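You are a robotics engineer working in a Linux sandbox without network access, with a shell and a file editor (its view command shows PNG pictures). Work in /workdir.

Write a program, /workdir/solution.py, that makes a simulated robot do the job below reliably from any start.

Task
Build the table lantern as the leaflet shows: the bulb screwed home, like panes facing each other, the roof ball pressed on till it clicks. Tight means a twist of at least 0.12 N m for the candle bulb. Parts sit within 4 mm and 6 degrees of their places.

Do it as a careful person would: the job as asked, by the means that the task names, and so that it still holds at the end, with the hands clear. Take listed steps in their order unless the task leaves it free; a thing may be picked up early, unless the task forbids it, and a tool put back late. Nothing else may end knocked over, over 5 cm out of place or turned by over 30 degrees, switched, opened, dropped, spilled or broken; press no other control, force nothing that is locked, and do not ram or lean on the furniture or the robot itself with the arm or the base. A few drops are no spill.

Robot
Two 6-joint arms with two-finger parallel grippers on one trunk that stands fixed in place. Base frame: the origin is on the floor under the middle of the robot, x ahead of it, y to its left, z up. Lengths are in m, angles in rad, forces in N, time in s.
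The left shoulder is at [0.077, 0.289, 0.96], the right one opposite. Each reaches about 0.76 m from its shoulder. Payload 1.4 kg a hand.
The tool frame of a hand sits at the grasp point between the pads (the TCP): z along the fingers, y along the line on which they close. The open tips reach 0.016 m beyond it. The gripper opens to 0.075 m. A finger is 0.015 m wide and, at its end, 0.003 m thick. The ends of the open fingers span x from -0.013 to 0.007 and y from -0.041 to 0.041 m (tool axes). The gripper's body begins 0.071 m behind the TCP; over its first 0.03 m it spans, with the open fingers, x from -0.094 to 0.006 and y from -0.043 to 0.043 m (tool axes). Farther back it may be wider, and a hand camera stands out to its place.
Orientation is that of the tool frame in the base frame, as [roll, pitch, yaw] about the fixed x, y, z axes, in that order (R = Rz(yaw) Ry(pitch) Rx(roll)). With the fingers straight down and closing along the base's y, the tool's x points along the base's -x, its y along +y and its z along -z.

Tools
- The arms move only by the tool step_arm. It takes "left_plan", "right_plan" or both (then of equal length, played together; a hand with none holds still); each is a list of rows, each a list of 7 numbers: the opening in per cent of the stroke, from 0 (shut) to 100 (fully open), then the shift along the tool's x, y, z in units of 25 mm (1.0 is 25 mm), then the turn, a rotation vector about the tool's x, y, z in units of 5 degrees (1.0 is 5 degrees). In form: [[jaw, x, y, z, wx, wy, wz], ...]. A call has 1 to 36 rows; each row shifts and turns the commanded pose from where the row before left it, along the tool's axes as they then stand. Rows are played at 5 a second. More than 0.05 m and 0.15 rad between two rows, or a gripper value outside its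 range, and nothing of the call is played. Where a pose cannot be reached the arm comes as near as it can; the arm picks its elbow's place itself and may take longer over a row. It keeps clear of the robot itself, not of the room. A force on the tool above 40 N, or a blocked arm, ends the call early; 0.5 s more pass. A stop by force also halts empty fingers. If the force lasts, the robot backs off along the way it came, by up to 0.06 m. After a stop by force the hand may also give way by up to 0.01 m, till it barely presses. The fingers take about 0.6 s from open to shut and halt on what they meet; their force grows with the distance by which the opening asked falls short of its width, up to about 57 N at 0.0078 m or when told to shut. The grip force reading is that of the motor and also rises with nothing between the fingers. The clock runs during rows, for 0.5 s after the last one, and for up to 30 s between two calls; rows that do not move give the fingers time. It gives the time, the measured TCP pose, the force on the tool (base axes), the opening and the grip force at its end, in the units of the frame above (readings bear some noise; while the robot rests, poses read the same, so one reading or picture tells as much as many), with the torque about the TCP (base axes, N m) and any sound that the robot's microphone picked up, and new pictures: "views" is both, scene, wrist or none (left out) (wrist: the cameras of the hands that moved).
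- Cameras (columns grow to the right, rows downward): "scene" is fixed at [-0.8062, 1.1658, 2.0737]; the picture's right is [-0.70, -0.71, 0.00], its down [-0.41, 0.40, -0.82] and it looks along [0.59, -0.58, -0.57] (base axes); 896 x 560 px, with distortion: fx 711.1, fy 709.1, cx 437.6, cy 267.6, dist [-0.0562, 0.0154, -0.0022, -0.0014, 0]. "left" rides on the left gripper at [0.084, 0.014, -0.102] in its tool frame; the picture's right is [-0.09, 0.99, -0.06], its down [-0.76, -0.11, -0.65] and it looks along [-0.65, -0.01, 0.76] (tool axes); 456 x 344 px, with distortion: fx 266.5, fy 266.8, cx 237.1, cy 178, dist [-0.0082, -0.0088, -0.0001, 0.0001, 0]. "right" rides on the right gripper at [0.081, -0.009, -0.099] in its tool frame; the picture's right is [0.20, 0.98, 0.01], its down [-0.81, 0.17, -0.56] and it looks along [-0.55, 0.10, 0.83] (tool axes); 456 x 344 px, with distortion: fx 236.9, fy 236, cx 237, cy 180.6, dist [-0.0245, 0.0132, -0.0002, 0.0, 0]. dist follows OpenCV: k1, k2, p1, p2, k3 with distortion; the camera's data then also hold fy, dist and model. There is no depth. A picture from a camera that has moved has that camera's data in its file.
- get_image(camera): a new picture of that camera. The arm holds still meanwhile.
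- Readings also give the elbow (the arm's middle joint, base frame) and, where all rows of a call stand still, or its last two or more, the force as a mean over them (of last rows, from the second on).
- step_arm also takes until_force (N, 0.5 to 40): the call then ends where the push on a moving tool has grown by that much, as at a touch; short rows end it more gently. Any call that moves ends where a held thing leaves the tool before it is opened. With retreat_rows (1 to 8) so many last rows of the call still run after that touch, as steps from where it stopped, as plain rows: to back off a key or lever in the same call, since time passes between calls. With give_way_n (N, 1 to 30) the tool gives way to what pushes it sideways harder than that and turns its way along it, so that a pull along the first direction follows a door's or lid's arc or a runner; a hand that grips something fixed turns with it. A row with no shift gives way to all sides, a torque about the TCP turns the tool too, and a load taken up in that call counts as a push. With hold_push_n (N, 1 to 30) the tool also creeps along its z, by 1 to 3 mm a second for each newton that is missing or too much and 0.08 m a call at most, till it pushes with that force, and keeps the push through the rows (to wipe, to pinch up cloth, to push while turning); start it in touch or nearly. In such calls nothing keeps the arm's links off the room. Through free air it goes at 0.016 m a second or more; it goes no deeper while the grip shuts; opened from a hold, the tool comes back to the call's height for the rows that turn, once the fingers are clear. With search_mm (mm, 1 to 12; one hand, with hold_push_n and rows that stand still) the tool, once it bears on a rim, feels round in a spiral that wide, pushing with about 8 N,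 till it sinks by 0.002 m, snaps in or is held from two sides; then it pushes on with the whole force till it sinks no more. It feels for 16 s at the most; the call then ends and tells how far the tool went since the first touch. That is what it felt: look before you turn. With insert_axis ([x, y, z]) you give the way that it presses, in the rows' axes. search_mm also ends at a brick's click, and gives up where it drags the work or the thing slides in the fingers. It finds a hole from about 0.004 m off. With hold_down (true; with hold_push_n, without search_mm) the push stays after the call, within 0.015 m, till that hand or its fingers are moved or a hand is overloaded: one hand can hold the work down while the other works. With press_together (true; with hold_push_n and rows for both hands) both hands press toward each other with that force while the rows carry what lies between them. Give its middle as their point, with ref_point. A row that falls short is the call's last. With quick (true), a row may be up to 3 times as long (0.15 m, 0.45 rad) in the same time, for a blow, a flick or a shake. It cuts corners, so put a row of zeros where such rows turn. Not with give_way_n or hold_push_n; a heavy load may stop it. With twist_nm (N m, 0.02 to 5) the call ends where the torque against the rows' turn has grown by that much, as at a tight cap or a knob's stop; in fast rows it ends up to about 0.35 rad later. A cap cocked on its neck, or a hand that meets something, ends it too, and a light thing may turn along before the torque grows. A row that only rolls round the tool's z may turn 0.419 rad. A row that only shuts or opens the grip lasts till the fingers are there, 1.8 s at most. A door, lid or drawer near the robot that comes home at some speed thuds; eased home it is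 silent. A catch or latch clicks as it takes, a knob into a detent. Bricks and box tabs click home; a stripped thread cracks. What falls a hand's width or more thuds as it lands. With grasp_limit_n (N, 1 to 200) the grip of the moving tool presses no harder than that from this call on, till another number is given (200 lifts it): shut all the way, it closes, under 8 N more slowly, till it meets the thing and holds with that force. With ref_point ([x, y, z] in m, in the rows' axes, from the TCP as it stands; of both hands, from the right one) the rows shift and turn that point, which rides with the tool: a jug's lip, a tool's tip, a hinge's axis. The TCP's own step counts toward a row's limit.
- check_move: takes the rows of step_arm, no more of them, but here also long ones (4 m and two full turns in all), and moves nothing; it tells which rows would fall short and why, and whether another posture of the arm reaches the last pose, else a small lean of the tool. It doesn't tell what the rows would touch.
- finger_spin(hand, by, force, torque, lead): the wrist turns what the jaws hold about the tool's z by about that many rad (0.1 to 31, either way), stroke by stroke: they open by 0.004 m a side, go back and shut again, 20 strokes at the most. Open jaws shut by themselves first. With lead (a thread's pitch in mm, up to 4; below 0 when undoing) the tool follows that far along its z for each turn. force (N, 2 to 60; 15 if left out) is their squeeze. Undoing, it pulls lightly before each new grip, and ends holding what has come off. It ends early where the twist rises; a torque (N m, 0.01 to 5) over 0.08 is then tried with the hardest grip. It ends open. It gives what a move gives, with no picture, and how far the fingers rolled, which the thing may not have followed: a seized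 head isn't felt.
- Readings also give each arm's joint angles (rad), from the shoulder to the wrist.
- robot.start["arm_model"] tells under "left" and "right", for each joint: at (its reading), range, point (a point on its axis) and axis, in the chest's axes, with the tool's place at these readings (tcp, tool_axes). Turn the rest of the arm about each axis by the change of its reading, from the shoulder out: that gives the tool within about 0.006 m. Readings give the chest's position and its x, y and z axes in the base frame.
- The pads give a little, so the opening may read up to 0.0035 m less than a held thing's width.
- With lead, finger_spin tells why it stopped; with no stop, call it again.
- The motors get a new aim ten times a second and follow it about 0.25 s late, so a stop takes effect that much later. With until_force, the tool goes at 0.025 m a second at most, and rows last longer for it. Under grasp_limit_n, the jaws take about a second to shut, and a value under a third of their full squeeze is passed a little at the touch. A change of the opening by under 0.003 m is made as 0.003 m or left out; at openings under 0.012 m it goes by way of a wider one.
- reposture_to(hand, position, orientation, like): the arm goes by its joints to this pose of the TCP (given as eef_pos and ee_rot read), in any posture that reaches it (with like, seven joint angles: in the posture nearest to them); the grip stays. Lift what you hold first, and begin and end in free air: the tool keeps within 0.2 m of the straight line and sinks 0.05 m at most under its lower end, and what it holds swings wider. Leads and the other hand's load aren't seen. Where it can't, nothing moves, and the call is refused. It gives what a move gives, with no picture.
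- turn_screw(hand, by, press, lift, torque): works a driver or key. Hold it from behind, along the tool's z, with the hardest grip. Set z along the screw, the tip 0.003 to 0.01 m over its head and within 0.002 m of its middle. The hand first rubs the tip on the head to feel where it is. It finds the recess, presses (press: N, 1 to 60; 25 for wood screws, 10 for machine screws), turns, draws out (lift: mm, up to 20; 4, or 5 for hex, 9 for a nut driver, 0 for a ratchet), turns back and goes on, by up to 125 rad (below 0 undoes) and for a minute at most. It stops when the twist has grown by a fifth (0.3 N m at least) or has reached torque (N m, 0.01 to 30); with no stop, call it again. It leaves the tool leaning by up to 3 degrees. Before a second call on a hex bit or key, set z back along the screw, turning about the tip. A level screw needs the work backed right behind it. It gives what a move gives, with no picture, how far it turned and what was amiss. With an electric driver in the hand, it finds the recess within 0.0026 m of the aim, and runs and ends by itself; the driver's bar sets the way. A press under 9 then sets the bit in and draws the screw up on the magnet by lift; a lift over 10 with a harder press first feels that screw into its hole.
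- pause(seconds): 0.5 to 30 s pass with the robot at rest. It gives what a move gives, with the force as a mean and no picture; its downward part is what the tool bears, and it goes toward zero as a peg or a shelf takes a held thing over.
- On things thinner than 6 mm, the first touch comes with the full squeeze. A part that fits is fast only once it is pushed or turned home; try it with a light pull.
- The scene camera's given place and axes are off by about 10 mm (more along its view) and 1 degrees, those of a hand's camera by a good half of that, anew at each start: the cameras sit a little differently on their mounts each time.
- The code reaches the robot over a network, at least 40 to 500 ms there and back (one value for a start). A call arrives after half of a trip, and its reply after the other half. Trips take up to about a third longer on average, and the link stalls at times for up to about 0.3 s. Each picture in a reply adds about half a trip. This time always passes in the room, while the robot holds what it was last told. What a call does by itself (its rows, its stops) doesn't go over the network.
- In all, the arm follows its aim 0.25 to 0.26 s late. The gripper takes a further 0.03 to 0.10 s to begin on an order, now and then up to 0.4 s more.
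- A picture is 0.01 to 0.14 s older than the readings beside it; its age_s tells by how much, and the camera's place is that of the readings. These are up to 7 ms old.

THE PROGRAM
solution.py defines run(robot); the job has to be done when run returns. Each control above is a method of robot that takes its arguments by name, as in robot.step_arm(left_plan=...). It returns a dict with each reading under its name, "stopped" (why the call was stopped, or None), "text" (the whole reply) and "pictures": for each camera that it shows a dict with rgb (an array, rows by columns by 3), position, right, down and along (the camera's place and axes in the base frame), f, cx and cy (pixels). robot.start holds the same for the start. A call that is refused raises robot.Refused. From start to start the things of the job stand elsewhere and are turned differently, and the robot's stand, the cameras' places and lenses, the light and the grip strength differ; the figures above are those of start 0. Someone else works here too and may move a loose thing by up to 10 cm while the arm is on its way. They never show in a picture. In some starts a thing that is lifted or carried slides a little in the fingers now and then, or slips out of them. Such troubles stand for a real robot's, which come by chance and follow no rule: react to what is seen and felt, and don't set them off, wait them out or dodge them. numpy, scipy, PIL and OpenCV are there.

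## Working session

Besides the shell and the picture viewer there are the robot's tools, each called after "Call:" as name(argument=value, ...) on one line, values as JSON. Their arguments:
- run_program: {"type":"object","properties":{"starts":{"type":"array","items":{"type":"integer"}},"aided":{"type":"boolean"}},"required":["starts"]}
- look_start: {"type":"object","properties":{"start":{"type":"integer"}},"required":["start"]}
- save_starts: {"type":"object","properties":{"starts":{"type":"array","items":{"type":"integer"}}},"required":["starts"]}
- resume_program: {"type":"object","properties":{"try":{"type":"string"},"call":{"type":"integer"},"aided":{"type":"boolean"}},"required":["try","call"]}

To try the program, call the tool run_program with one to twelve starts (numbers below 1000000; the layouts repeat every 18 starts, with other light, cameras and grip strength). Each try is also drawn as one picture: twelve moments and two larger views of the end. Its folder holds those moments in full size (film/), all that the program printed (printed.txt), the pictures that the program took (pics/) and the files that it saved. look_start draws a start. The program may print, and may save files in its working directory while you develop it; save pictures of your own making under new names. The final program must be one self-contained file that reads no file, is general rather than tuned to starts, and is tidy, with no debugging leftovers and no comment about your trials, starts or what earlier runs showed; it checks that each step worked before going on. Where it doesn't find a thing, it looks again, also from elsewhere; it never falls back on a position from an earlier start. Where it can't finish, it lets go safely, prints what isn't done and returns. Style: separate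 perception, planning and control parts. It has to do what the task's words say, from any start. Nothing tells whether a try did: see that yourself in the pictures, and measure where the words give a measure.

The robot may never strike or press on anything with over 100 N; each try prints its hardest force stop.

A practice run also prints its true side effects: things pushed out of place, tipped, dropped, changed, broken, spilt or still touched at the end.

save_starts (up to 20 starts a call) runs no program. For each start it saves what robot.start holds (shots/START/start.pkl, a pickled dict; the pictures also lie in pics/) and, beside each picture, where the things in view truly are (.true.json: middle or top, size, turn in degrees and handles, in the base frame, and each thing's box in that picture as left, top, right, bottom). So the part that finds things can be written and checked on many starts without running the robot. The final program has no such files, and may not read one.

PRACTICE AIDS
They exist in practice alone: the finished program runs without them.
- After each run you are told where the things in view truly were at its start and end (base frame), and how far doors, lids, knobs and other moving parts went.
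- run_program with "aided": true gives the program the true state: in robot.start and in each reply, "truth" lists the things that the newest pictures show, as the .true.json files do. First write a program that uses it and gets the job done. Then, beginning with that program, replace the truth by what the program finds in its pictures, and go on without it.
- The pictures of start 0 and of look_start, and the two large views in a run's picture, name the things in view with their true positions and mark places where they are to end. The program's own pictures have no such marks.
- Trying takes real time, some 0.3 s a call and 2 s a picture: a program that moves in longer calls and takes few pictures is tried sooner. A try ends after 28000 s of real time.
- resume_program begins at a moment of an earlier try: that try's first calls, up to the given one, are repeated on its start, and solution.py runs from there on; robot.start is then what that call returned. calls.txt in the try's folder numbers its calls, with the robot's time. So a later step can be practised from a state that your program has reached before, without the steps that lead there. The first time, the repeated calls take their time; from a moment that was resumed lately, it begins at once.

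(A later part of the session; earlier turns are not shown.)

```bash
cd /workdir && cat src/30_planning.py
```

```text
# ==================================================================================================
# Planning
# ==================================================================================================

STROKE = 0.075
JAW_GAP = 0.018         # how much wider than a part the jaws open
LIFT = 0.012            # how far a part is lifted clear of its seat
HOVER = 0.018           # how far above its seat's mouth a part is lined up
SLOT_PLAY = 4 * DEG     # how far a part may lean while it is drawn out
STEEP = 25 * DEG        # the greatest tilt at which the hand presses a part home
REGRASP_COST = 3.0
SHELF_FRONT = 0.16      # the front edge of the shelf on which the arms stand
MARGINS = np.array([1.5, 4, 8, 14, 24]) * MM
HAND_POINTS = np.r_[SHAPES["hand"].surface(13), SHAPES["camera mount"].surface(11)] * MM
FINGER_POINTS = SHAPES["finger+"].surface(6) * MM
LINK_POINTS = {2: Shape().block((0, 270), (-35, 35), (20, 95)).surface(45) * MM,
               3: Shape().block((-35, 115), (-42, 42), (-40, 100)).surface(35) * MM}


def hand_points(*widths):
    fingers = [(FINGER_POINTS + (0, width / 2, 0)) * (1, sign, 1)
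               for width in widths for sign in (1, -1)]
    return np.concatenate([HAND_POINTS] + fingers)


def arm_points(arm, joints, tool_points):
    frames = arm.kinematics.frames(joints)
    return np.concatenate([apply(frames[-1], tool_points)]
                          + [apply(frames[i], points) for i, points in LINK_POINTS.items()], -2)


class Relief:
    """A height map of the bench. Beyond the surveyed ground it rises, as anything may stand there."""

    CELL, ORIGIN, SHAPE = 2 * MM, np.array([-0.2, -0.9]), (600, 900)

    def __init__(self, world, ignore=()):
        self.x, self.y = np.indices(self.SHAPE) * self.CELL + self.ORIGIN[:, None, None]
        self.table = world.table_height(self.x, self.y)
        self.heights = self.table + 0.17
        if len(world.ground):
            self.ground = self.cover(world.ground)
            near = self.cover(np.r_[world.ground, [(-0.2, -0.6), (-0.2, 0.6), (0.2, -0.5), (0.2, 0.5)]])
            self.heights = (self.table + np.clip(1.3 * (self.distance_from(self.ground) - 0.04), 0, 0.1)
                            + np.clip(1.3 * (self.distance_from(near) - 0.1), 0, 0.17))
        for body in world.bodies:
            if world.table in body.chain() and not set(body.chain()) & set(ignore):
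                self.draw(body.shape, world.pose(body), world.unit_of(body))
        self.levels = None

    def cells(self, points):
        cells = np.round((points[..., :2] - self.ORIGIN) / self.CELL).astype(np.int32)
        return np.clip(cells, 0, np.array(self.SHAPE, np.int32) - 1)

    def cover(self, points):
        hull = cv2.convexHull(self.cells(points)[:, ::-1].copy())
        return cv2.fillConvexPoly(np.zeros(self.SHAPE, np.uint8), hull, 1)

    def distance_from(self, area):
        return cv2.distanceTransform(np.uint8(area == 0), cv2.DIST_L2, 3) * self.CELL

    def footing(self, points):
        """For each set of points, the gap to the nearest thing and the overhang over the known ground."""
        cells = self.cells(points) @ (self.SHAPE[1], 1)
        gaps = self.distance_from((self.heights > self.table + 3 * MM) | (self.x < SHELF_FRONT + 0.02))
        overhangs = self.distance_from(self.ground) - self.distance_from(1 - self.ground)
        return gaps.ravel()[cells].min(-1), overhangs.ravel()[cells].max(-1)

    def draw(self, shape, pose, size):
        for corners, planes in zip(shape.corners, shape.solids):
            points = apply(pose, corners * size)
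            under = np.nonzero(self.cover(points))
            normals = planes[:, :3] @ pose[:3, :3].T
            offsets = planes[:, 3] * size - normals @ pose[:3, 3]
            roofs = normals[:, 2] > 0.3
            tops = -(np.c_[self.x[under], self.y[under]] @ normals[roofs, :2].T + offsets[roofs])
            tops = np.minimum((tops / normals[roofs, 2]).min(1), points[:, 2].max())
            self.heights[under] = np.maximum(self.heights[under], tops)
        self.levels = None
        return self

    def clearance(self, points):
        """For each set of points, the largest of the margins that all of them keep."""
        if self.levels is None:
            self.levels = []
            for margin in MARGINS:
                grown = cv2.dilate(self.heights.astype(np.float32), disc(int(margin / self.CELL + 0.3)))
                self.levels.append(grown.ravel() + margin)
        cells = self.cells(points) @ (self.SHAPE[1], 1)
        return np.max([margin * (points[..., 2] > level[cells]).all(-1)
                       for margin, level in zip(MARGINS, self.levels)], 0)


class Space:
    """Where one arm may go, with the other arm standing where it is or sinking from there."""

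    def __init__(self, world, side, ignore=(), alone=False, sinking=0.0):
        self.arm = world.arms[side]
        self.relief = Relief(world, ignore)
        self.points = self.tool_points(world, self.arm)
        other = world.arms[other_side(side)]
        points = arm_points(other, other.true_joints(), self.tool_points(world, other))
        swept = points - np.arange(0, sinking + 0.02, 0.03)[:, None, None] * UP
        self.other = None if alone else cKDTree(swept.reshape(-1, 3))

    @staticmethod
    def tool_points(world, arm):
        to_tool = invert(world.pose(arm.hand))
        load = [apply(to_tool @ world.pose(body), body.shape.surface(8) * world.scale)
                for body in world.family(arm.hand) if body.in_kit]
        return np.concatenate([hand_points(arm.width)] + load)

    def gaps(self, joints, tool_points=None):
        """For each posture the gaps to the bench, the other arm, the robot's body and the joint limits."""
        joints = np.nan_to_num(joints, nan=9)
        tool_points = self.points if tool_points is None else tool_points
        points = arm_points(self.arm, joints, tool_points)
        x, y, z = points[:, :len(tool_points):4].T
        shelf = np.max([x - SHELF_FRONT, abs(y) - 0.41, abs(z - 0.83) - 0.04], 0)
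        trunk = np.maximum(x - 0.1, abs(y) - 0.12)
        base = np.hypot(x - self.arm.kinematics.base[0], y - self.arm.kinematics.base[1]) - 0.075
        robot = np.min([shelf, trunk, base], axis=(0, 1))
        other = self.other.query(points[:, ::9], distance_upper_bound=0.08)[0].min(1) - 0.04 if self.other else robot
        gaps = np.c_[self.relief.clearance(points), other, robot, self.arm.room(joints)]
        return np.minimum(gaps, 0.03)

    def clearance(self, joints, tool_points=None):
        return self.gaps(joints, tool_points).min(1)

    def route(self, start, goal):
        """Joint waypoints of a free way; near its two ends it may be as tight as they are."""
        ends = np.array([start, goal])
        tightness = self.gaps(ends)
        if tightness[1].min() <= 0:
            raise Setback("the %s arm cannot get to its goal" % self.arm.side)

        def free(a, b):
            way = np.linspace(a, b, int(joint_distance(a, b) / 0.012) + 3)[1:-1]
            away = joint_distance(way[:, None], ends)[..., None] - 0.025
            needed = np.min(np.minimum(tightness, tightness / 2) + 0.2 * away, 1)
            return (self.gaps(way) >= np.minimum(needed, margin)).all()

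        for margin, effort in ((0.02, 200), (0.012, 300), (0.007, 1500)):
            way = [start, goal] if free(start, goal) else self.explore(start, goal, free, effort)
            if way:
                break
        else:
            raise Setback("there is no free way for the %s arm" % self.arm.side)
        waypoints = [start]
        while len(way) > 1:
            way = way[next((i for i in range(len(way) - 1, 1, -1) if free(way[0], way[i])), 1):]
            waypoints.append(way[0])
        return waypoints

    @staticmethod
    def explore(start, goal, free, effort):
        """Grows a random tree from either end, more widely as it goes on, till they meet."""
        random = np.random.default_rng(0)
        trees = [[[start]], [[goal]]]
        for count in range(effort):
            tree, other = trees[count % 2], trees[1 - count % 2]
            width = min(0.12 + count / 300, 0.9)
            aim = (start + (goal - start) * random.random()
                   + width * (random.normal(size=6) - (0, 1, 0.3, 0, 0, 0)))
            branch = min(tree, key=lambda way: joint_distance(way[-1], aim))
            stride = min(1, random.uniform(0.03, 0.25) / joint_distance(branch[-1], aim))
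            step = branch[-1] + (aim - branch[-1]) * stride
            if free(branch[-1], step):
                tree.append(branch + [step])
                rest = min(other, key=lambda way: joint_distance(way[-1], step))
                if free(step, rest[-1]):
                    return (tree[-1] + rest[::-1])[::-1 if count % 2 else 1]
        return None


def joint_distance(a, b):
    """Roughly how far the hand travels between two postures, in m."""
    return norm((a - b) * (0.5, 0.5, 0.4, 0.3, 0.25, 0.15), axis=-1)


Grasp = namedtuple("Grasp", "pose width depth cost")
Seat = namedtuple("Seat", "parent local depth cost")
Transfer = namedtuple("Transfer", "cost side grasp seat")


def grasp_table(kind, scale):
    """Tool poses in the part's axes (kit mm), with the width, the depth of the grasp and a cost."""
    squares, all_round = np.arange(4) * QUARTER, np.arange(24) * 15 * DEG
    if kind == "plinth":
        heading, tilt = grid(all_round, np.arange(0, 50, 10) * DEG)
        return shift(z=HOLDER_TOP - 7) @ attitude(heading, tilt), 30, 10, 0.5 * tilt
    if kind == "bulb":
        heading, tilt = grid(all_round, np.arange(-20, 80, 10) * DEG)
        return shift(z=BULB_WAIST) @ attitude(heading, tilt), 2 * BULB_RADIUS, 39, abs(tilt)
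    if kind == "post":
        z, heading, tilt = grid([124, 108], squares, np.arange(-60, 80, 7.5) * DEG)
        cost = 2 * (tilt - 0.1) ** 2 + abs(z - 112) / 60 + 0.7 * (abs(tilt) > STEEP)
        return shift(z=z) @ attitude(heading, tilt), 2 * POST_HALF, POST_LENGTH - z, cost
    if kind == "pane":
        x, depth, heading, tilt = grid([-20, -10, 0, 10, 20], [14, 26, 38], [0, np.pi],
                                       np.arange(-45, 65, 7.5) * DEG)
        cost = 1.5 * (tilt - 0.2) ** 2 + (x / 25) ** 2 + abs(depth - 26) / 60
        return shift(x, 0, PANE_HEIGHT - depth) @ attitude(heading, tilt), 3, depth / np.cos(tilt), cost
    if kind == "frame":
        bar, along, flip, tilt = grid(squares, [-15, 0, 15], [-QUARTER, QUARTER], np.arange(-30, 50, 5) * DEG)
        z = (3 + 16 * np.cos(tilt) + 7 * abs(np.sin(tilt))) * MM / scale
        spot = turn("z", bar) @ shift((FRAME_HALF + FRAME_INNER) / 2, along, z)
        return spot @ attitude(flip, tilt), 28, 14, 2 * (tilt - 0.2) ** 2 + abs(along) / 50
    if kind == "roof":
        heading, tilt = grid(squares, np.arange(-30, 65, 5) * DEG)
        return shift(z=VENT_TOP + 2) @ attitude(heading, tilt), 2 * VENT_HALF, 14, 2 * (tilt - 0.2) ** 2
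    endwise, ahead, heading, tilt = grid([0, 1], [6, 13], [0, np.pi], np.arange(-180, 180, 5) * DEG)
    middle = shift(z=BALL_MIDDLE - 4 * endwise) @ turn("x", endwise * QUARTER)
    poses = middle @ attitude(heading, tilt) @ shift(1.5, 0, -ahead * MM / scale)
    return poses, 2 * BALL_RADIUS + 8 * endwise, 8, endwise + ahead / 15


@functools.lru_cache(maxsize=None)
def grasps_on(kind, scale):
    """All grasps that leave a part clear of the gripper's body, as arrays and in m."""
    poses, *columns = grasp_table(kind, scale)
    poses[:, :3, 3] *= scale
    x, y, z = apply(invert(poses), SHAPES[kind].surface(12) * scale).T
    free = ~((z < -0.06) & (abs(x) < 0.115) & (abs(y) < 0.047)).any(0)
    width, depth, cost = (np.broadcast_to(column, free.shape)[free] for column in columns)
    return Grasp(poses[free], width * scale, depth * scale, cost)


def pose_to_grasp(world, body):
    """A part's pose; one that only leans in its slot is taken as upright."""
    pose = world.pose(body)
    return shift(*pose[:3, 3]) @ turn("z", yaw_of(pose)) if lean_of(pose) < 4.5 * DEG else pose


def eased(arm, tools, pivots, most):
    """Tool poses, leaned outward about the pivots as far as the wrist's range asks, up to most."""
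    x, y, z = pivots[..., :3, 3].T
    hinge = shift(x, y, z) @ turn("z", np.arctan2(y - arm.kinematics.base[1], x - arm.kinematics.base[0]))
    notch = hinge @ turn("y", -most / 4) @ invert(hinge)
    for _ in range(4 if most else 0):
        tight = arm.room(arm.kinematics.inverse(tools)) < 0.08
        tools = np.where(tight[..., None, None], notch @ tools, tools)
    return tools


def standoff(arm, tools, depth):
    """Where the open hand is just clear of the part that it grasps at these tool poses."""
    back = tools @ shift(z=-depth - 0.024)
    return eased(arm, back, back, 10 * DEG)


def access_cost(space, places, rises, grasps, wanted=True, play=0.0, least_room=0.05):
    """For each pose of a part and each grasp: how awkward or tight it is; infinite if impossible."""
    arm, points = space.arm, hand_points(grasps.width.max() + JAW_GAP)
    cost = np.full((len(places), len(grasps.pose)), np.inf)
    pairs = np.argwhere(np.broadcast_to(wanted, cost.shape))
    pairs = pairs[arm.room(arm.kinematics.inverse(places[pairs[:, 0]] @ grasps.pose[pairs[:, 1]])) > least_room]
    for first in range(0, len(pairs), 400):
        place, grasp = pairs[first:first + 400].T
        tools = places[place] @ grasps.pose[grasp]
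        lift = shift(z=rises[place])
        joints = arm.kinematics.inverse(np.array([tools, standoff(arm, tools, grasps.depth[grasp]),
                                                  eased(arm, lift @ tools, lift @ places[place], play)]))
        room = np.where(np.ptp(joints, axis=0).max(-1) < 1.3, arm.room(joints).min(0), -1)
        able = room > least_room
        clearance = space.clearance(joints[0, able], points)
        clearance[clearance > 0] *= space.clearance(joints[1, able][clearance > 0], points) > 3 * MM
        cost[place[able], grasp[able]] = np.where(
            clearance > 0, 0.1 / np.clip(room[able], 0.05, 0.4) + 3 * MM / np.maximum(clearance, MM), np.inf)
    return cost


def ways_to_take(world, space, body, grasps):
    """Each grasp in the part's present axes, and the cost of taking the part up with it."""
    spins = ALL_ROUND if body.kind == "ball" else ALL_ROUND[:1]
    places = pose_to_grasp(world, body) @ spins
    rises = np.full(len(places), body.depth * world.scale + LIFT)
    cost = access_cost(space, places, rises, grasps, play=SLOT_PLAY)
    return grasps._replace(pose=spins[cost.argmin(0)] @ grasps.pose, cost=grasps.cost + cost.min(0))


def plan_transfers(world, body, goals, rests=(), whim=0.0):
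    """For each goal and rest, the best way to move a part there, with the cost of going on to a goal."""
    seats, holder = list(goals) + list(rests), world.holder(body)
    leeway = 3 * MM * bool(holder)
    places = shift(z=leeway) @ np.reshape([world.pose_on(seat.parent, seat.local) for seat in seats], (-1, 4, 4))
    rises = np.array([seat.depth for seat in seats]) * world.scale + HOVER - leeway
    grasps = grasps_on(body.kind, round(world.scale, 6))
    spaces = {side: Space(world, side, [body], alone=True) for side in SIDES}
    to_go = np.array([seat.cost for seat in seats], float)
    if rests:
        access = np.hstack([access_cost(space, places, rises, grasps, least_room=0.07) + grasps.cost / 2
                            for space in spaces.values()])
        charges, to_go[len(goals):] = to_go[len(goals):] + REGRASP_COST, np.inf
        for _ in range(2):
            to_go[len(goals):] = charges + (access[len(goals):] + (access + to_go[:, None]).min(0)).min(1)
    options = []
    for side in [holder] if holder else SIDES:
        if holder:
            ways = Grasp(invert(body.local)[None], *np.array([[world.arms[side].width - 6 * MM], [0], [0]]))
        else:
            ways = ways_to_take(world, spaces[side], body, grasps)
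        cost = ways.cost + to_go[:, None] + whim * np.sin(ways.pose[:, :3, 0] @ (3, 5, 7) * whim) ** 2
        cost += access_cost(spaces[side], places, rises, ways, np.isfinite(cost), least_room=0.015 if holder else 0.05)
        options.append([Transfer(row.min(), side, Grasp(*(column[row.argmin()] for column in ways)), seat)
                        for row, seat in zip(cost, seats)])
    return [cheapest(choices) for choices in zip(*options)]


def cheapest(options):
    return min(options, key=lambda option: option.cost, default=Transfer(np.inf, None, None, None))


def plan_transfer(world, body, goals, whim=0.0):
    """The next move that brings a part to one of the goals, by way of a rest if need be."""
    plan = cheapest(plan_transfers(world, body, goals, whim=whim))
    if plan.cost > 2 * REGRASP_COST:
        plan = cheapest(plan_transfers(world, body, goals, rests_for(world, body), whim))
    if np.isinf(plan.cost):
        raise Setback("neither arm can bring the %s to its place" % body.kind)
    return plan


def plan_press(world, body):
    """The arm and the grasp for pressing a seated part straight down."""
    options = []
    for side in SIDES:
        space = Space(world, side, [body], alone=True)
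        ways = ways_to_take(world, space, body, grasps_on(body.kind, round(world.scale, 6)))
        cost = ways.cost + 10 * (np.pi - lean_of(ways.pose)) ** 2
        options.append(Transfer(cost.min(), side, Grasp(*(column[cost.argmin()] for column in ways)), None))
    if np.isinf(cheapest(options).cost):
        raise Setback("neither arm can press the %s" % body.kind)
    return cheapest(options)


def plan_strokes(world, bulb):
    """The arm for screwing the bulb in, and the headings at which each stroke begins and ends."""
    best, middle = (np.inf, None, None), world.pose_on(bulb, shift(z=BULB_WAIST))[:3, 3]
    for side, arm in world.arms.items():
        out = middle - arm.kinematics.base
        headings = np.arctan2(out[1], out[0]) + np.arange(110, -111, -10) * DEG
        joints = arm.kinematics.inverse(shift(*middle) @ attitude(headings, 0))
        clearance = Space(world, side, [bulb], alone=True).clearance(joints, hand_points(0.05))
        for first, last in itertools.combinations(range(len(headings)), 2):
            span, gap = headings[first] - headings[last], clearance[first:last + 1].min()
            cost = 2 / span + 3 * MM / max(gap, 1e-9) + norm(out[:2]) + 0.01 * abs(first + last - len(headings))
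            if span < 2.5 and gap > 0 and cost < best[0]:
                best = cost, side, headings[[first, last]]
    if not best[1]:
        raise Setback("neither arm can turn the bulb")
    return best[1:]


def free_seats(world, body, parent, poses, depth):
    """Those of the poses on a parent in which no other part of the kind sits."""
    taken = [other.local for other in world.all(body.kind, parent) if other is not body]
    return [Seat(parent, pose, depth, 0.0) for pose in poses
            if all(norm((pose - other)[:2, 3]) > 15 for other in taken)]


def final_seats(world, body):
    """Where a part may go in the lantern; a pane only ever faces one of its own colour."""
    parent, poses, depth = ASSEMBLY[body.kind]
    parent = world.one(parent)
    for other in world.all("pane", parent) if body.kind == "pane" else ():
        if other is not body:
            opposite = norm((poses + other.local)[:, :2, 3], axis=1) < 15
            poses = poses[opposite == (other.colour == body.colour)]
    return free_seats(world, body, parent, poses, depth)


def next_part(world, bodies):
    """Shares the free seats out among like parts; gives the easiest part and its seat."""
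    seats = final_seats(world, bodies[0])
    costs = np.array([[plan.cost for plan in plan_transfers(world, body, seats)] for body in bodies])
    rows, columns = linear_sum_assignment(np.minimum(costs, 3 * REGRASP_COST))
    best = np.argmin(costs[rows, columns])
    if np.isfinite(costs[rows[best], columns[best]]):
        return bodies[rows[best]], seats[columns[best]]
    return min(bodies, key=lambda body: arm_distances(world, world.pose(body)).min()), None


def arm_distances(world, poses):
    return np.array([norm(poses[..., :2, 3] - arm.kinematics.base[:2], axis=-1) for arm in world.arms.values()])


def table_poses(world, body, relief, spacing=0.012):
    """Poses in which a thing lies on the known table and clear of all else, with the gap it keeps."""
    low, high = world.ground.min(0), world.ground.max(0)
    x, y, yaw = grid(np.arange(low[0], high[0], spacing), np.arange(low[1], high[1], spacing),
                     np.arange(0, 0.99, 1 / 12) * period_of(body.kind))
    poses = shift(x, y) @ turn("z", yaw) @ world.metric(LYING_BALL if body.kind == "ball" else np.eye(4))
    footprint = thinned(body.shape.surface(12) * (1, 1, 0), 12) * world.scale
    gaps, overhangs = relief.footing(apply(poses, footprint))
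    fits = (gaps > 0.012) & (overhangs < (0.012 if body.kind != "ball" else -0.04))
    return poses[fits], gaps[fits]


def table_seats(world, body, poses, costs):
    """Seats on the table, in each of the ways round that look alike."""
    alike = turn("z", np.arange(0, 6.28, period_of(body.kind)))
    return [Seat(world.table, pose @ spin, 0, cost) for pose, cost in zip(poses, costs) for spin in alike]


def spare_places(world, body, site=None):
    """A choice of roomy places on the table for a thing, clear of the site where one is given."""
    relief = Relief(world, [body])
    if site is not None:
        relief.draw(SHAPES["plinth"], world.pose_on(world.table, site), 1.15 * world.scale)
    poses, gaps = table_poses(world, body, relief)
    costs = 0.02 / np.minimum(gaps, 0.1) + 3 * abs(arm_distances(world, poses).min(0) - 0.38)
    rows = np.c_[poses[:, :2, 3] / 0.12, yaw_of(poses) / (30 * DEG), np.arange(len(poses))]
    chosen = thinned(rows[np.argsort(costs)], 1)[:72 if body.kind == "ball" else 6, 3].astype(int)
    return table_seats(world, body, poses[chosen], costs[chosen])


def stays_in_reach(world, ball, poses):
    """At which of these poses on the table a hand can still take the ball once the lantern stands."""
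    costs = []
    for side in SIDES:
        space = Space(world, side, [body for body in world.bodies if body.kind in ASSEMBLY], alone=True)
        space.relief.draw(SHAPES["lantern"], world.pose(world.one("plinth")), world.scale)
        costs.append(access_cost(space, world.pose_on(world.table, np.reshape(poses, (-1, 4, 4))),
                                 np.full(len(poses), LIFT), grasps_on(ball.kind, round(world.scale, 6))))
    return np.min(costs, axis=(0, 2)) < 2.6


def rests_for(world, body):
    """Where a part can be put down to be taken anew."""
    if body.kind == "post":
        holes = {"plinth": ASSEMBLY["post"][1], "post rack": POST_SLOTS}
        return [seat for kind, poses in holes.items() for spin in QUARTER_TURNS
                for seat in free_seats(world, body, world.one(kind), poses @ spin, PLINTH_TOP - POST_SEAT)]
    if body.kind == "pane":
        return [seat for flip in QUARTER_TURNS[::2]
                for seat in free_seats(world, body, world.one("pane rack"), PANE_SLOTS @ flip, SLOT_DEPTH)]
    if body.kind == "bulb":
        return free_seats(world, body, world.one("post rack"), BULB_SLOT @ ALL_ROUND, RACK_TOP - BULB_SLOT[2, 3])
    return spare_places(world, body)


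def plan_site(world, fixed=()):
    """Where to build, so that both arms reach the lantern's top, and the things that lie there."""
    plinth = world.one("plinth")
    movable = {world.one(kind): cost for kind, cost in (("frame", 0.7), ("ball", 1.5), ("roof", 2.5))
               if world.one(kind) not in fixed and world.one(kind).parent is world.table}
    poses, gaps = table_poses(world, plinth, Relief(world, [plinth, *movable]))
    if not len(poses):
        raise Setback("there is no room for the plinth")
    reaches = arm_distances(world, poses)
    glazier = arm_distances(world, world.pose(world.one("pane rack"))).argmin()
    x, y, _ = (poses[:, :3, 3] - world.arms[SIDES[glazier]].kinematics.base).T
    costs = (((reaches.min(0) - 0.37) / 0.06) ** 2 + (np.maximum(reaches.max(0) - 0.4, 0) / 0.12) ** 2
             + 2 * np.cos(2 * (yaw_of(poses) - np.arctan2(y, x))) ** 2 + 0.02 / gaps)
    in_the_way = {}
    for body, cost in movable.items():
        footprint = thinned(apply(world.pose(body), body.shape.surface(12) * world.scale) * (1, 1, 0), 0.012)
        nearest = abs(apply(invert(poses), footprint)[..., :2]).max(2).min(1) - PLINTH_HALF * world.scale
        in_the_way[body] = nearest < (0.06 if body.kind == "ball" else 0.012)
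        costs += np.where(in_the_way[body], cost, 0.005 / np.maximum(nearest, 0.012))
        spare = table_poses(world, body, Relief(world, [body, plinth] if body.kind == "frame" else [body]))[0]
        corners = apply(spare[::len(spare) // 150 + 1], np.concatenate(body.shape.corners)[::2] * world.scale)
        for i in np.flatnonzero(in_the_way[body]):
            spots = to_local(poses[i], corners)[..., :2]
            if not (np.maximum(spots.min(1), -spots.max(1)) > PLINTH_HALF * world.scale + 0.024).any():
                costs[i] += 20
    best = costs.argmin()
    return poses[best], [body for body in movable if in_the_way[body][best]]


def plan_view(world, side, points, elevation=35 * DEG, unlike=(), near=0.2, sinking=0.0):
    """A free tool pose whose camera shows the points, from another side than the given eyes do."""
    arm, space, target = world.arms[side], Space(world, side, sinking=sinking), points.mean(0)
    heading, tilt, distance, across = grid(np.arange(24) * 15 * DEG, np.arange(-10, 70, 10) * DEG,
                                           near * np.geomspace(0.9, 1.9, 8), [-0.35, 0, 0.35])
    ray = unit(np.c_[np.full(len(across), -0.36), across, np.ones(len(across))])
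    tools = shift(*target) @ attitude(heading, tilt) @ shift(
        *(-arm.camera.local[:3, 3] - ray * distance[:, None]).T)
    joints = arm.kinematics.inverse(tools)
    eyes = (tools @ arm.camera.local)[:, :3, 3]
    sight = unit(eyes - target)
    cost = (1.5 * distance / near + 1.5 * abs(np.arcsin(sight[:, 2]) - elevation) + 0.5 * abs(across)
            + 0.7 * joint_distance(joints, arm.true_joints()))
    for eye in unlike:
        cost += 1.2 * (unit(sight[:, :2]) @ unit((eye - target)[:2])) ** 2
    usable = np.flatnonzero(arm.room(joints) > 0.1)
    usable = usable[np.argsort(cost[usable])]
    best, best_cost = None, np.inf
    for chunk in np.array_split(usable, len(usable) // 100 + 1):
        for i in chunk[space.clearance(joints[chunk]) >= 0.014]:
            if cost[i] > best_cost:
                return best
            seen = world.unhidden(eyes[i], points, world.family(arm.hand)).mean()
            if seen > 0.1 and cost[i] + 4 * (1 - seen) < best_cost:
                best, best_cost = tools[i], cost[i] + 4 * (1 - seen)
    return best
```

```bash
cd /workdir && cat src/40_control.py src/45_handling.py
```

```text
# ==================================================================================================
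# Control
# ==================================================================================================

class Drive:
    """Moves the arms. Aims lead the wanted joint angles by the lag that friction and loads cause."""

    LAG = np.array([3, 8, 5, 3, 4, 4]) * 1e-3
    STIFFNESS = np.array([80, 80, 80, 12, 10, 10])
    PARKED = np.array([-0.35, 0, 1.6, 1.25, 1.57, 0])

    def __init__(self, robot, world):
        self.robot, self.world, self.reply = robot, world, robot.start
        self.aims = {side: arm.joints for side, arm in world.arms.items()}
        self.jaws = {side: arm.width for side, arm in world.arms.items()}
        self.drift = {side: np.zeros(6) for side in SIDES}
        self.loads = {side: 0.0 for side in SIDES}
        self.clicks = 0

    def take(self, reply):
        self.reply = reply
        self.clicks += "click" in reply["text"].lower()
        self.world.take_readings({side: arm.read(reply) for side, arm in self.world.arms.items()})

    def picture(self, side):
        return Picture(side, self.robot.get_image(camera=side)["pictures"][side], self.world.readings)

    def tool(self, side):
        return self.world.pose(self.world.arms[side].hand)

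    def posture(self, side, pose):
        arm = self.world.arms[side]
        return arm.kinematics.inverse(pose @ invert(arm.hand.local))

    def bias(self, side, joints, push=0.0):
        """How far the aim has to lie beyond a posture to bear the load and to push down."""
        kinematics = self.world.arms[side].kinematics
        levers = kinematics.jacobian(joints, kinematics.forward(joints)[:3, 3])[2]
        return self.drift[side] + levers * (self.loads[side] - push) / self.STIFFNESS

    def lead(self, side):
        joints = self.world.arms[side].joints
        return self.aims[side] - self.bias(side, joints) - joints

    def send(self, side, aims, **options):
        """Plays joint aims as rows; tells whether all of them were played."""
        arm = self.world.arms[side]
        jaw = float(np.clip(100 * self.jaws[side] / STROKE, 0, 100))
        if not np.isfinite(aims).all():
            raise Setback("the %s arm is at the end of its reach" % side)
        aims = np.clip(aims, arm.kinematics.low + 0.005, arm.kinematics.high - 0.005)
        for chunk in np.array_split(aims, (len(aims) - 1) // 36 + 1):
            poses = arm.kinematics.forward(np.r_[[self.aims[side]], chunk])
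            steps = [to_vector(invert(a) @ b) for a, b in zip(poses, poses[1:])]
            rows = [[jaw] + (step / np.repeat([25 * MM, 5 * DEG], 3)).tolist() for step in steps]
            self.take(self.robot.step_arm(**{side + "_plan": rows}, **options))
            self.aims[side] = chunk[-1]
            if self.reply["stopped"] or "out of reach" in self.reply["text"]:
                self.aims[side], self.drift[side] = arm.joints, np.zeros(6)
                return False
        return True

    def follow(self, side, way, **options):
        """Moves through true joint angles, one row each."""
        arm = self.world.arms[side]
        last, lead, aims = arm.joints, self.lead(side), []
        for reading in map(arm.reading_for, way):
            move = reading - last
            wanted = np.sign(move) * self.LAG
            rate = np.where((wanted - lead) * move > 0, self.LAG / 0.8e-3, 0.5)
            lead = lead + np.clip(wanted - lead, -rate * abs(move), rate * abs(move))
            aims.append(reading + lead + self.bias(side, reading))
            last = reading
        aims[:0] = np.linspace(self.aims[side], aims[0], 5 if len(aims) < 3 else 3)[1:-1]
        return self.send(side, np.array(aims + aims[-1:]), **options)

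    def glide(self, side, goal, speed=0.06, **options):
        """Moves the tool in a straight line."""
        way = self.posture(side, straight(self.tool(side), goal, speed / 5, 0.08))
        if self.world.arms[side].room(way[-1]) < -0.01 or not np.isfinite(way).all():
            raise Setback("the %s arm is at the end of its reach" % side)
        return self.follow(side, way, **options)

    def settle(self, side, goal, tolerance):
        """Glides to a pose, again and again till the tool is near enough."""
        for _ in range(4):
            if norm((self.tool(side) - goal)[:3, 3]) > tolerance:
                self.glide(side, goal)

    def travel(self, side, goal):
        """Moves the tool to a pose by a free way."""
        arm = self.world.arms[side]
        waypoints = np.array(Space(self.world, side).route(arm.true_joints(), self.posture(side, goal)))
        way = []
        for start, end in zip(waypoints, waypoints[1:]):
            count = int(max(joint_distance(start, end) / 0.018, abs(end - start).max() / 0.06)) + 3
            while True:
                shares = (1 - np.cos(np.linspace(0, np.pi, count))) / 4 + np.linspace(0, 0.5, count)
                leg = start + np.outer(shares, end - start)
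                poses = arm.kinematics.forward(leg)
                steps = np.array([to_vector(step) for step in invert(poses[:-1]) @ poses[1:]])
                if (norm(steps.reshape(-1, 2, 3), axis=2) < (0.033, 0.11)).all():
                    break
                count += 2
            way += list(leg[1:])
        if not self.follow(side, way):
            raise Setback("the %s arm was stopped on its way: %s" % (side, self.reply["stopped"]))
        self.drift[side] = self.drift[side] + self.lead(side) - np.clip(self.lead(side), -1.8 * self.LAG, 1.8 * self.LAG)

    def park(self, side):
        arm = self.world.arms[side]
        if joint_distance(arm.true_joints(), self.PARKED) > 0.04:
            self.travel(side, arm.kinematics.forward(self.PARKED))

    def push(self, side, force):
        """Pushes straight down from where the tool is; with no force, the arm relaxes there."""
        joints = self.world.arms[side].joints
        for share in (1, 0) if force else (0,):
            aim = joints + self.bias(side, joints, share * force)
            ramp = np.linspace(self.aims[side], aim, int(joint_distance(self.aims[side], aim) / 0.008) + 4)
            if not self.send(side, np.r_[ramp[1:], [aim] * (1 + 2 * share)]):
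                break

    def bear(self, side, load):
        """Takes up a weight, or gives it up."""
        self.loads[side] = load
        self.push(side, 0)

    def set_jaws(self, side, width, force=200):
        self.jaws[side] = width
        self.send(side, np.array([self.aims[side]] * 3), grasp_limit_n=force)
        return self.world.arms[side].width


class Lookout:
    """Carries the hand cameras to where they see what is needed."""

    # For the left hand, mirrored for the right: x, y, z, heading and tilt in degrees.
    OVERVIEWS = [(0.28, 0.12, 1.03, -40, 10), (0.30, 0.02, 0.98, 10, 0), (0.28, 0.2, 1.03, -20, 10),
                 (0.22, 0.36, 0.99, -20, 10), (0.40, 0.3, 1.0, -70, 0), (0.40, 0.34, 1.03, -100, -35)]
    FURTHER_VIEWS = [(0.3, 0.14, 0.99, -25, 0), (0.4, 0.07, 0.98, -50, 10), (0.47, 0.12, 0.98, -10, 22),
                     (0.44, 0.22, 0.97, -85, 0), (0.42, 0.3, 0.99, 0, 8)]

    def __init__(self, drive):
        self.drive, self.world = drive, drive.world

    def look(self, side, *focus):
        """Takes a picture into the estimate; tells which of the things in focus aren't there."""
        self.picture = self.drive.picture(side)
        matches = observe(self.world, self.picture, focus)
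        return [body for body in focus if missing(body, matches[body])]

    def sweep(self, views):
        """Pictures of the bench from above, by both hands in turn."""
        series = []
        for side, sign in zip(SIDES, (1, -1)):
            arm = self.world.arms[side]
            self.drive.park(other_side(side))
            self.shut_if_empty(side)
            for number, (x, y, z, heading, tilt) in enumerate(views):
                view = shift(x, sign * y, z) @ attitude(sign * heading * DEG, tilt * DEG)
                view = eased(arm, view, view, 12 * DEG)
                if Space(self.world, side).clearance(self.drive.posture(side, view)[None]) > 0.01:
                    self.drive.travel(side, view)
                    self.look(side)
                    self.world.try_fit(self.picture, arm.fingers)
                    series.append((number, side, self.picture))
            self.drive.park(side)
        return [picture for _, _, picture in sorted(series)]

    def shut_if_empty(self, side):
        if not self.world.held_by(side):
            self.drive.jaws[side] = 4 * MM

    def aim(self, side, points, elevation, near, unlike=(), sinking=0.0):
        """Brings a camera to bear on some points; tells whether that was possible."""
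        self.shut_if_empty(side)
        view = plan_view(self.world, side, points, elevation, unlike, near, sinking)
        if view is not None:
            self.drive.travel(side, view)
        return view is not None

    def eye(self, side):
        return self.world.pose(self.world.arms[side].camera)[:3, 3]

    def close_ups(self, body, radius, near):
        """Pictures from several sides of the table around where a thing was last seen."""
        x, y, _ = self.world.pose(body)[:3, 3]
        ring = (shift(x, y, self.world.table_height(x, y) + 0.01) @ ALL_ROUND[::3] @ shift(radius))[:, :3, 3]
        pictures, eyes = [], []
        for side in np.array(SIDES)[np.argsort(arm_distances(self.world, self.world.pose(body)))]:
            if len(pictures) < 3 and not self.world.held_by(side):
                self.drive.park(other_side(side))
                for elevation in (55, 55, 85)[len(pictures):]:
                    if self.aim(side, ring, elevation * DEG, near, eyes):
                        self.look(side)
                        pictures.append(self.picture)
                        eyes.append(self.eye(side))
        return pictures

    def find(self, body, roughly_known=False):
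        """Looks for a thing: close by at first, then all over the bench."""
        body.lost, pictures = True, []
        if roughly_known and locate(Search(self.world, self.close_ups(body, 0.015, 0.17)), body):
            return
        for views in (None, self.OVERVIEWS, self.FURTHER_VIEWS):
            pictures += self.sweep(views) if views else self.close_ups(body, 0.08, 0.28)
            if pictures and locate(Search(self.world, pictures), body):
                return self.world.note_ground(body)
        raise Setback("the %s was not found" % body.kind)

    def survey(self):
        """Finds the kit on the bench."""
        search = Search(self.world, [])
        for views in (self.OVERVIEWS, self.FURTHER_VIEWS):
            search.pictures += self.sweep(views)
            if find_large_things(search):
                refine_kit(search)
                if locate(search, self.world.one("ball")):
                    self.world.note_ground(self.world.one("ball"))
                return
        raise Setback("not all of the kit was found")


class Handling:
    """Takes parts up, carries them and sets them in their seats."""

    PRESS = 30              # N
    TWIST = 0.2             # N m, safely above what counts as tight
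    PLINTH_WEIGHT = 6       # N at the nominal size

    def __init__(self, lookout):
        self.lookout, self.drive, self.world = lookout, lookout.drive, lookout.world

    def reach_around(self, body, side, grasp):
        """Brings the open fingers around a part, making sure on the way that it is still there."""
        world, drive, arm = self.world, self.drive, self.world.arms[side]

        def aim():
            return pose_to_grasp(world, body) @ grasp.pose

        drive.park(other_side(side))
        drive.jaws[side] = grasp.width + JAW_GAP
        planned = aim()
        drive.travel(side, standoff(arm, planned, grasp.depth))
        gone = self.lookout.look(side, body)
        if gone or body not in world.placed() or norm((aim() - planned)[:3, 3]) > 0.012:
            body.lost = bool(gone)
            raise Setback("the %s is no longer where it was" % body.kind)
        drive.settle(side, standoff(arm, aim(), grasp.depth), 3.5 * MM)
        drive.glide(side, aim())
        self.lookout.look(side, body)
        drive.settle(side, shift(z=-2 * MM * (body.kind == "ball")) @ aim(), 1.3 * MM)

    def back_off(self, side, width, depth):
        self.drive.set_jaws(side, width + 0.012)
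        self.drive.glide(side, standoff(self.world.arms[side], self.drive.tool(side), depth))

    def grip(self, body, side, grasp):
        self.reach_around(body, side, grasp)
        width = self.drive.set_jaws(side, 0, 15 if body.kind == "bulb" else 200)
        if not max(grasp.width - 5 * MM, 0.6 * MM) < width < grasp.width + 2.5 * MM:
            self.back_off(side, max(width, grasp.width), grasp.depth)
            body.lost = True
            raise Setback("the jaws shut to %.1f mm on the %s" % (width / MM, body.kind))

    def pick(self, body, side, grasp):
        world, drive, arm = self.world, self.drive, self.world.arms[side]
        self.grip(body, side, grasp)
        offset = to_vector(invert(drive.tool(side)) @ pose_to_grasp(world, body) @ grasp.pose)
        body.origin, body.grasp = Seat(body.parent, body.local, body.depth, 0), grasp._replace(width=arm.width)
        world.put(body, arm.hand, from_vector(offset * (1, 0, 1, 0, 1, 0)) @ invert(grasp.pose), sliding(body))
        if body.kind == "plinth":
            drive.bear(side, self.PLINTH_WEIGHT * (world.scale / MM) ** 3)
        lift = shift(z=body.depth * world.scale + LIFT)
        drive.glide(side, eased(arm, lift @ drive.tool(side), lift @ world.pose(body), SLOT_PLAY), 0.04)
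        self.unsettle(body.origin.parent)
        self.check_hold(body)

    def unsettle(self, body):
        """After a touch, the thing that a body stands in may have shifted on the table."""
        for thing in body.chain():
            if thing.parent is self.world.table:
                self.world.loosen(thing, spread(1.5, 0, 0, 1))

    def feel_hold(self, body):
        """Makes sure by the jaws' opening that a part is still between them."""
        side = self.world.holder(body)
        if self.world.arms[side].width < 0.45 * body.grasp.width:
            self.drive.bear(side, 0)
            self.world.hand_over(body, self.world.table)
            if norm((self.world.pose(body) - self.world.pose_on(*body.origin[:2]))[:2, 3]) < 0.02:
                self.world.put(body, *body.origin[:2], np.zeros(6))
            body.lost = True
            raise Setback("the %s slipped out of the fingers" % body.kind)

    def check_hold(self, body):
        """Sees how a part now lies in the fingers."""
        self.feel_hold(body)
        self.world.loosen(body, sliding(body) / 2)
        self.lookout.look(self.world.holder(body), body)

    def place(self, body, seat, whim):
        """Carries a held part to a seat and lowers it all the way in."""
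        world, drive, side = self.world, self.drive, self.world.holder(body)
        mouth = seat.depth * world.scale

        def part_at(height):
            return shift(z=height) @ world.pose_on(seat.parent, seat.local)

        def move_to(height, speed=0.04, **options):
            drive.glide(side, part_at(height) @ invert(body.local), speed, **options)
            self.feel_hold(body)
            return (world.pose(body) - part_at(0))[2, 3]

        drive.park(other_side(side))
        drive.travel(side, part_at(mouth + HOVER) @ invert(body.local))
        self.check_hold(body)
        if seat.depth:
            watching = self.watch(other_side(side), body, part_at(mouth), mouth, whim)
        if any(thing.lost for thing in (seat.parent.chain() if seat.depth else world.bodies)):
            raise Setback("something has been moved where the %s is to go" % body.kind)
        if body.kind == "post" and turn_to_grooves(world, body):
            raise Setback("the post's grooves face another way")
        try:
            if seat.depth:
                self.thread(body, lambda height: part_at(mouth + height), SIDES if watching else [side])
            if mouth > 0.05 and max(move_to(mouth - 0.02) - mouth + 0.02, move_to(0.01) - 0.01) > 7 * MM:
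                raise Setback("the %s jams on its way in" % body.kind)
            if move_to(-4 * MM, 0.025) > 2.5 * MM and move_to(-8 * MM) > 3 * MM:
                raise Setback("the %s does not go all the way down" % body.kind)
        except Setback:
            if world.holder(body):
                move_to(mouth + LIFT)
            raise
        finally:
            self.unsettle(seat.parent)

    def watch(self, side, body, mouth, sinking, whim):
        """Has the free hand's camera look at where a part is to go in."""
        points, elevation = {"pane": ([(42, 0, 3), (-42, 0, 3), (0, 0, 20)], 25),
                             "frame": (np.c_[CORNERS * 64, [8] * 4], 10),
                             "roof": (np.c_[CORNERS * 64, [8] * 4], 10),
                             "ball": ([(0, 0, 2), (0, 0, 10)], 15)}.get(body.kind, ([(0, 0, 3), (0, 0, 10)], 30))
        points = apply(mouth, np.array(points) * self.world.scale)
        if not self.lookout.aim(side, points, (elevation + 6 * whim) * DEG, 0.19 + 0.01 * whim,
                                [self.lookout.eye(other_side(side))], sinking + HOVER):
            return False
        self.lookout.look(side, body)
        return True

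    def thread(self, body, part_at, eyes):
        """Gets a part into the mouth of its seat.

        Friction lets the arm repeat a stroke well only if every joint moves in it, so the stroke has
        a slight spin. It is first rehearsed in the air, seen by the cameras and corrected.
        """
        world, drive, side = self.world, self.drive, self.world.holder(body)
        arm, run_up, sink = world.arms[side], HOVER - 6 * MM, 6 * MM

        def way(spin, heights, offset):
            poses = [offset @ part_at(height) @ from_vector(np.r_[0, 0, 0, spin * height / run_up])
                     for height in heights]
            return np.array([arm.reading_for(joints) for joints in drive.posture(side, poses @ invert(body.local))])

        def liveliness(spin):
            start, end = way(spin, [run_up, 0], shift(z=sink))
            in_range = arm.kinematics.room(start) > 0.01
            return np.nan_to_num(min((abs(end - start) / drive.LAG).min(), 4.5)) - 10 * norm(spin) + 9 * in_range

        def stroke(bottom, offset):
            aims = way(spin, np.arange(run_up, bottom - MM, -2 * MM), offset) + lead
            drive.send(side, np.r_[np.linspace(drive.aims[side], aims[0], 5)[1:], aims, aims[-1:]])
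            self.feel_hold(body)

        spin = max(np.array(grid(*[np.linspace(-0.04, 0.04, 5)] * 3)).T, key=liveliness)
        start, end = way(spin, [run_up, 0], shift())
        lead = np.sign(end - start) * drive.LAG + drive.bias(side, arm.joints)
        for attempt in range(9):
            aside = 0.5 * MM * np.sqrt(max(attempt - 2, 0)) * np.array([np.cos(2.4 * attempt), np.sin(2.4 * attempt)])
            stroke(0, shift(*aside, sink))
            for eye in eyes:
                self.lookout.look(eye, body)
            lead += (way(spin, [0], shift(*aside, sink))[0] - arm.joints) * max(0.8 / (attempt + 1), 0.35)
            stroke(-sink, shift(*aside, 0))
            if (world.pose(body) - part_at(0))[2, 3] < -0.55 * sink:
                return
            world.loosen(body, sliding(body) / 3)
            self.unsettle(world.one("plinth"))
        raise Setback("the %s does not go in" % body.kind)

    def release(self, body, seat):
        """Lets go of a part in its seat; tells whether the cameras then see it sit there."""
        world, drive, side = self.world, self.drive, self.world.holder(body)
        drive.bear(side, 0)
        world.hand_over(body, seat.parent)
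        body.depth = seat.depth
        if seat.parent is world.table:
            world.put(body, world.table, shift(*(body.local - seat.local)[:2, 3]) @ seat.local, ON_TABLE / 2)
        else:
            world.loosen(body, spread(1, 1, 1, 1))
        self.back_off(side, body.grasp.width, body.grasp.depth)
        return self.sits(body, seat, [side, other_side(side)] if seat.depth else [side])

    def sits(self, body, seat, eyes):
        body.lost = all([self.lookout.look(eye, body) for eye in eyes])
        error = invert(self.world.pose_on(seat.parent, seat.local)) @ self.world.pose(body)
        loose = 3 if body.kind in ROUND_KINDS else 1
        return not body.lost and norm(error[:3, 3]) < (2 + loose) * MM and lean_of(error) < 3 * loose * DEG

    def press_home(self, body):
        """Takes hold of a seated part from above and presses it down."""
        plan = plan_press(self.world, body)
        self.grip(body, plan.side, plan.grasp)
        self.drive.push(plan.side, self.PRESS)
        self.back_off(plan.side, plan.grasp.width, plan.grasp.depth)
        self.unsettle(body)
        self.world.loosen(body, spread(1, 2, 1, 1))
        self.lookout.look(plan.side, body)

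    def screw_home(self, bulb):
        """Turns the bulb, stroke by stroke, till it twice withstands the twist."""
        world, drive = self.world, self.drive
        side, headings = plan_strokes(world, bulb)
        grasp = Grasp(None, 2 * BULB_RADIUS * world.scale, 0.04, 0)

        def grip_at(heading):
            return shift(*world.pose_on(bulb.parent, shift(z=BULB_TIGHT + BULB_WAIST + 1))[:3, 3]) @ attitude(heading, 0)

        self.reach_around(bulb, side, grasp._replace(pose=invert(pose_to_grasp(world, bulb)) @ grip_at(headings[0])))
        stops = 0
        for _ in range(int(30 / np.ptp(headings))):
            drive.settle(side, grip_at(headings[0]), 2.5 * MM)
            drive.set_jaws(side, 0, 10)
            yaw = yaw_of(world.pose(bulb.parent))
            turned = drive.glide(side, grip_at(headings[1]), twist_nm=self.TWIST)
            drive.set_jaws(side, grasp.width + 0.014)
            drive.glide(side, grip_at(headings[0]))
            self.unsettle(bulb)
            dragged = self.lookout.look(side, bulb.parent) or abs(wrap(yaw_of(world.pose(bulb.parent)) - yaw)) > 5 * DEG
            stops = stops + 1 if dragged or not turned else 0
            if stops == 2 or dragged:
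                break
        self.back_off(side, grasp.width, grasp.depth)
        world.put(bulb, bulb.parent, shift(z=BULB_TIGHT + 1), spread(0.5, 3, 1, 0))
        self.lookout.look(side, bulb)
        if not stops:
            raise Setback("the bulb turns without getting tight")
```

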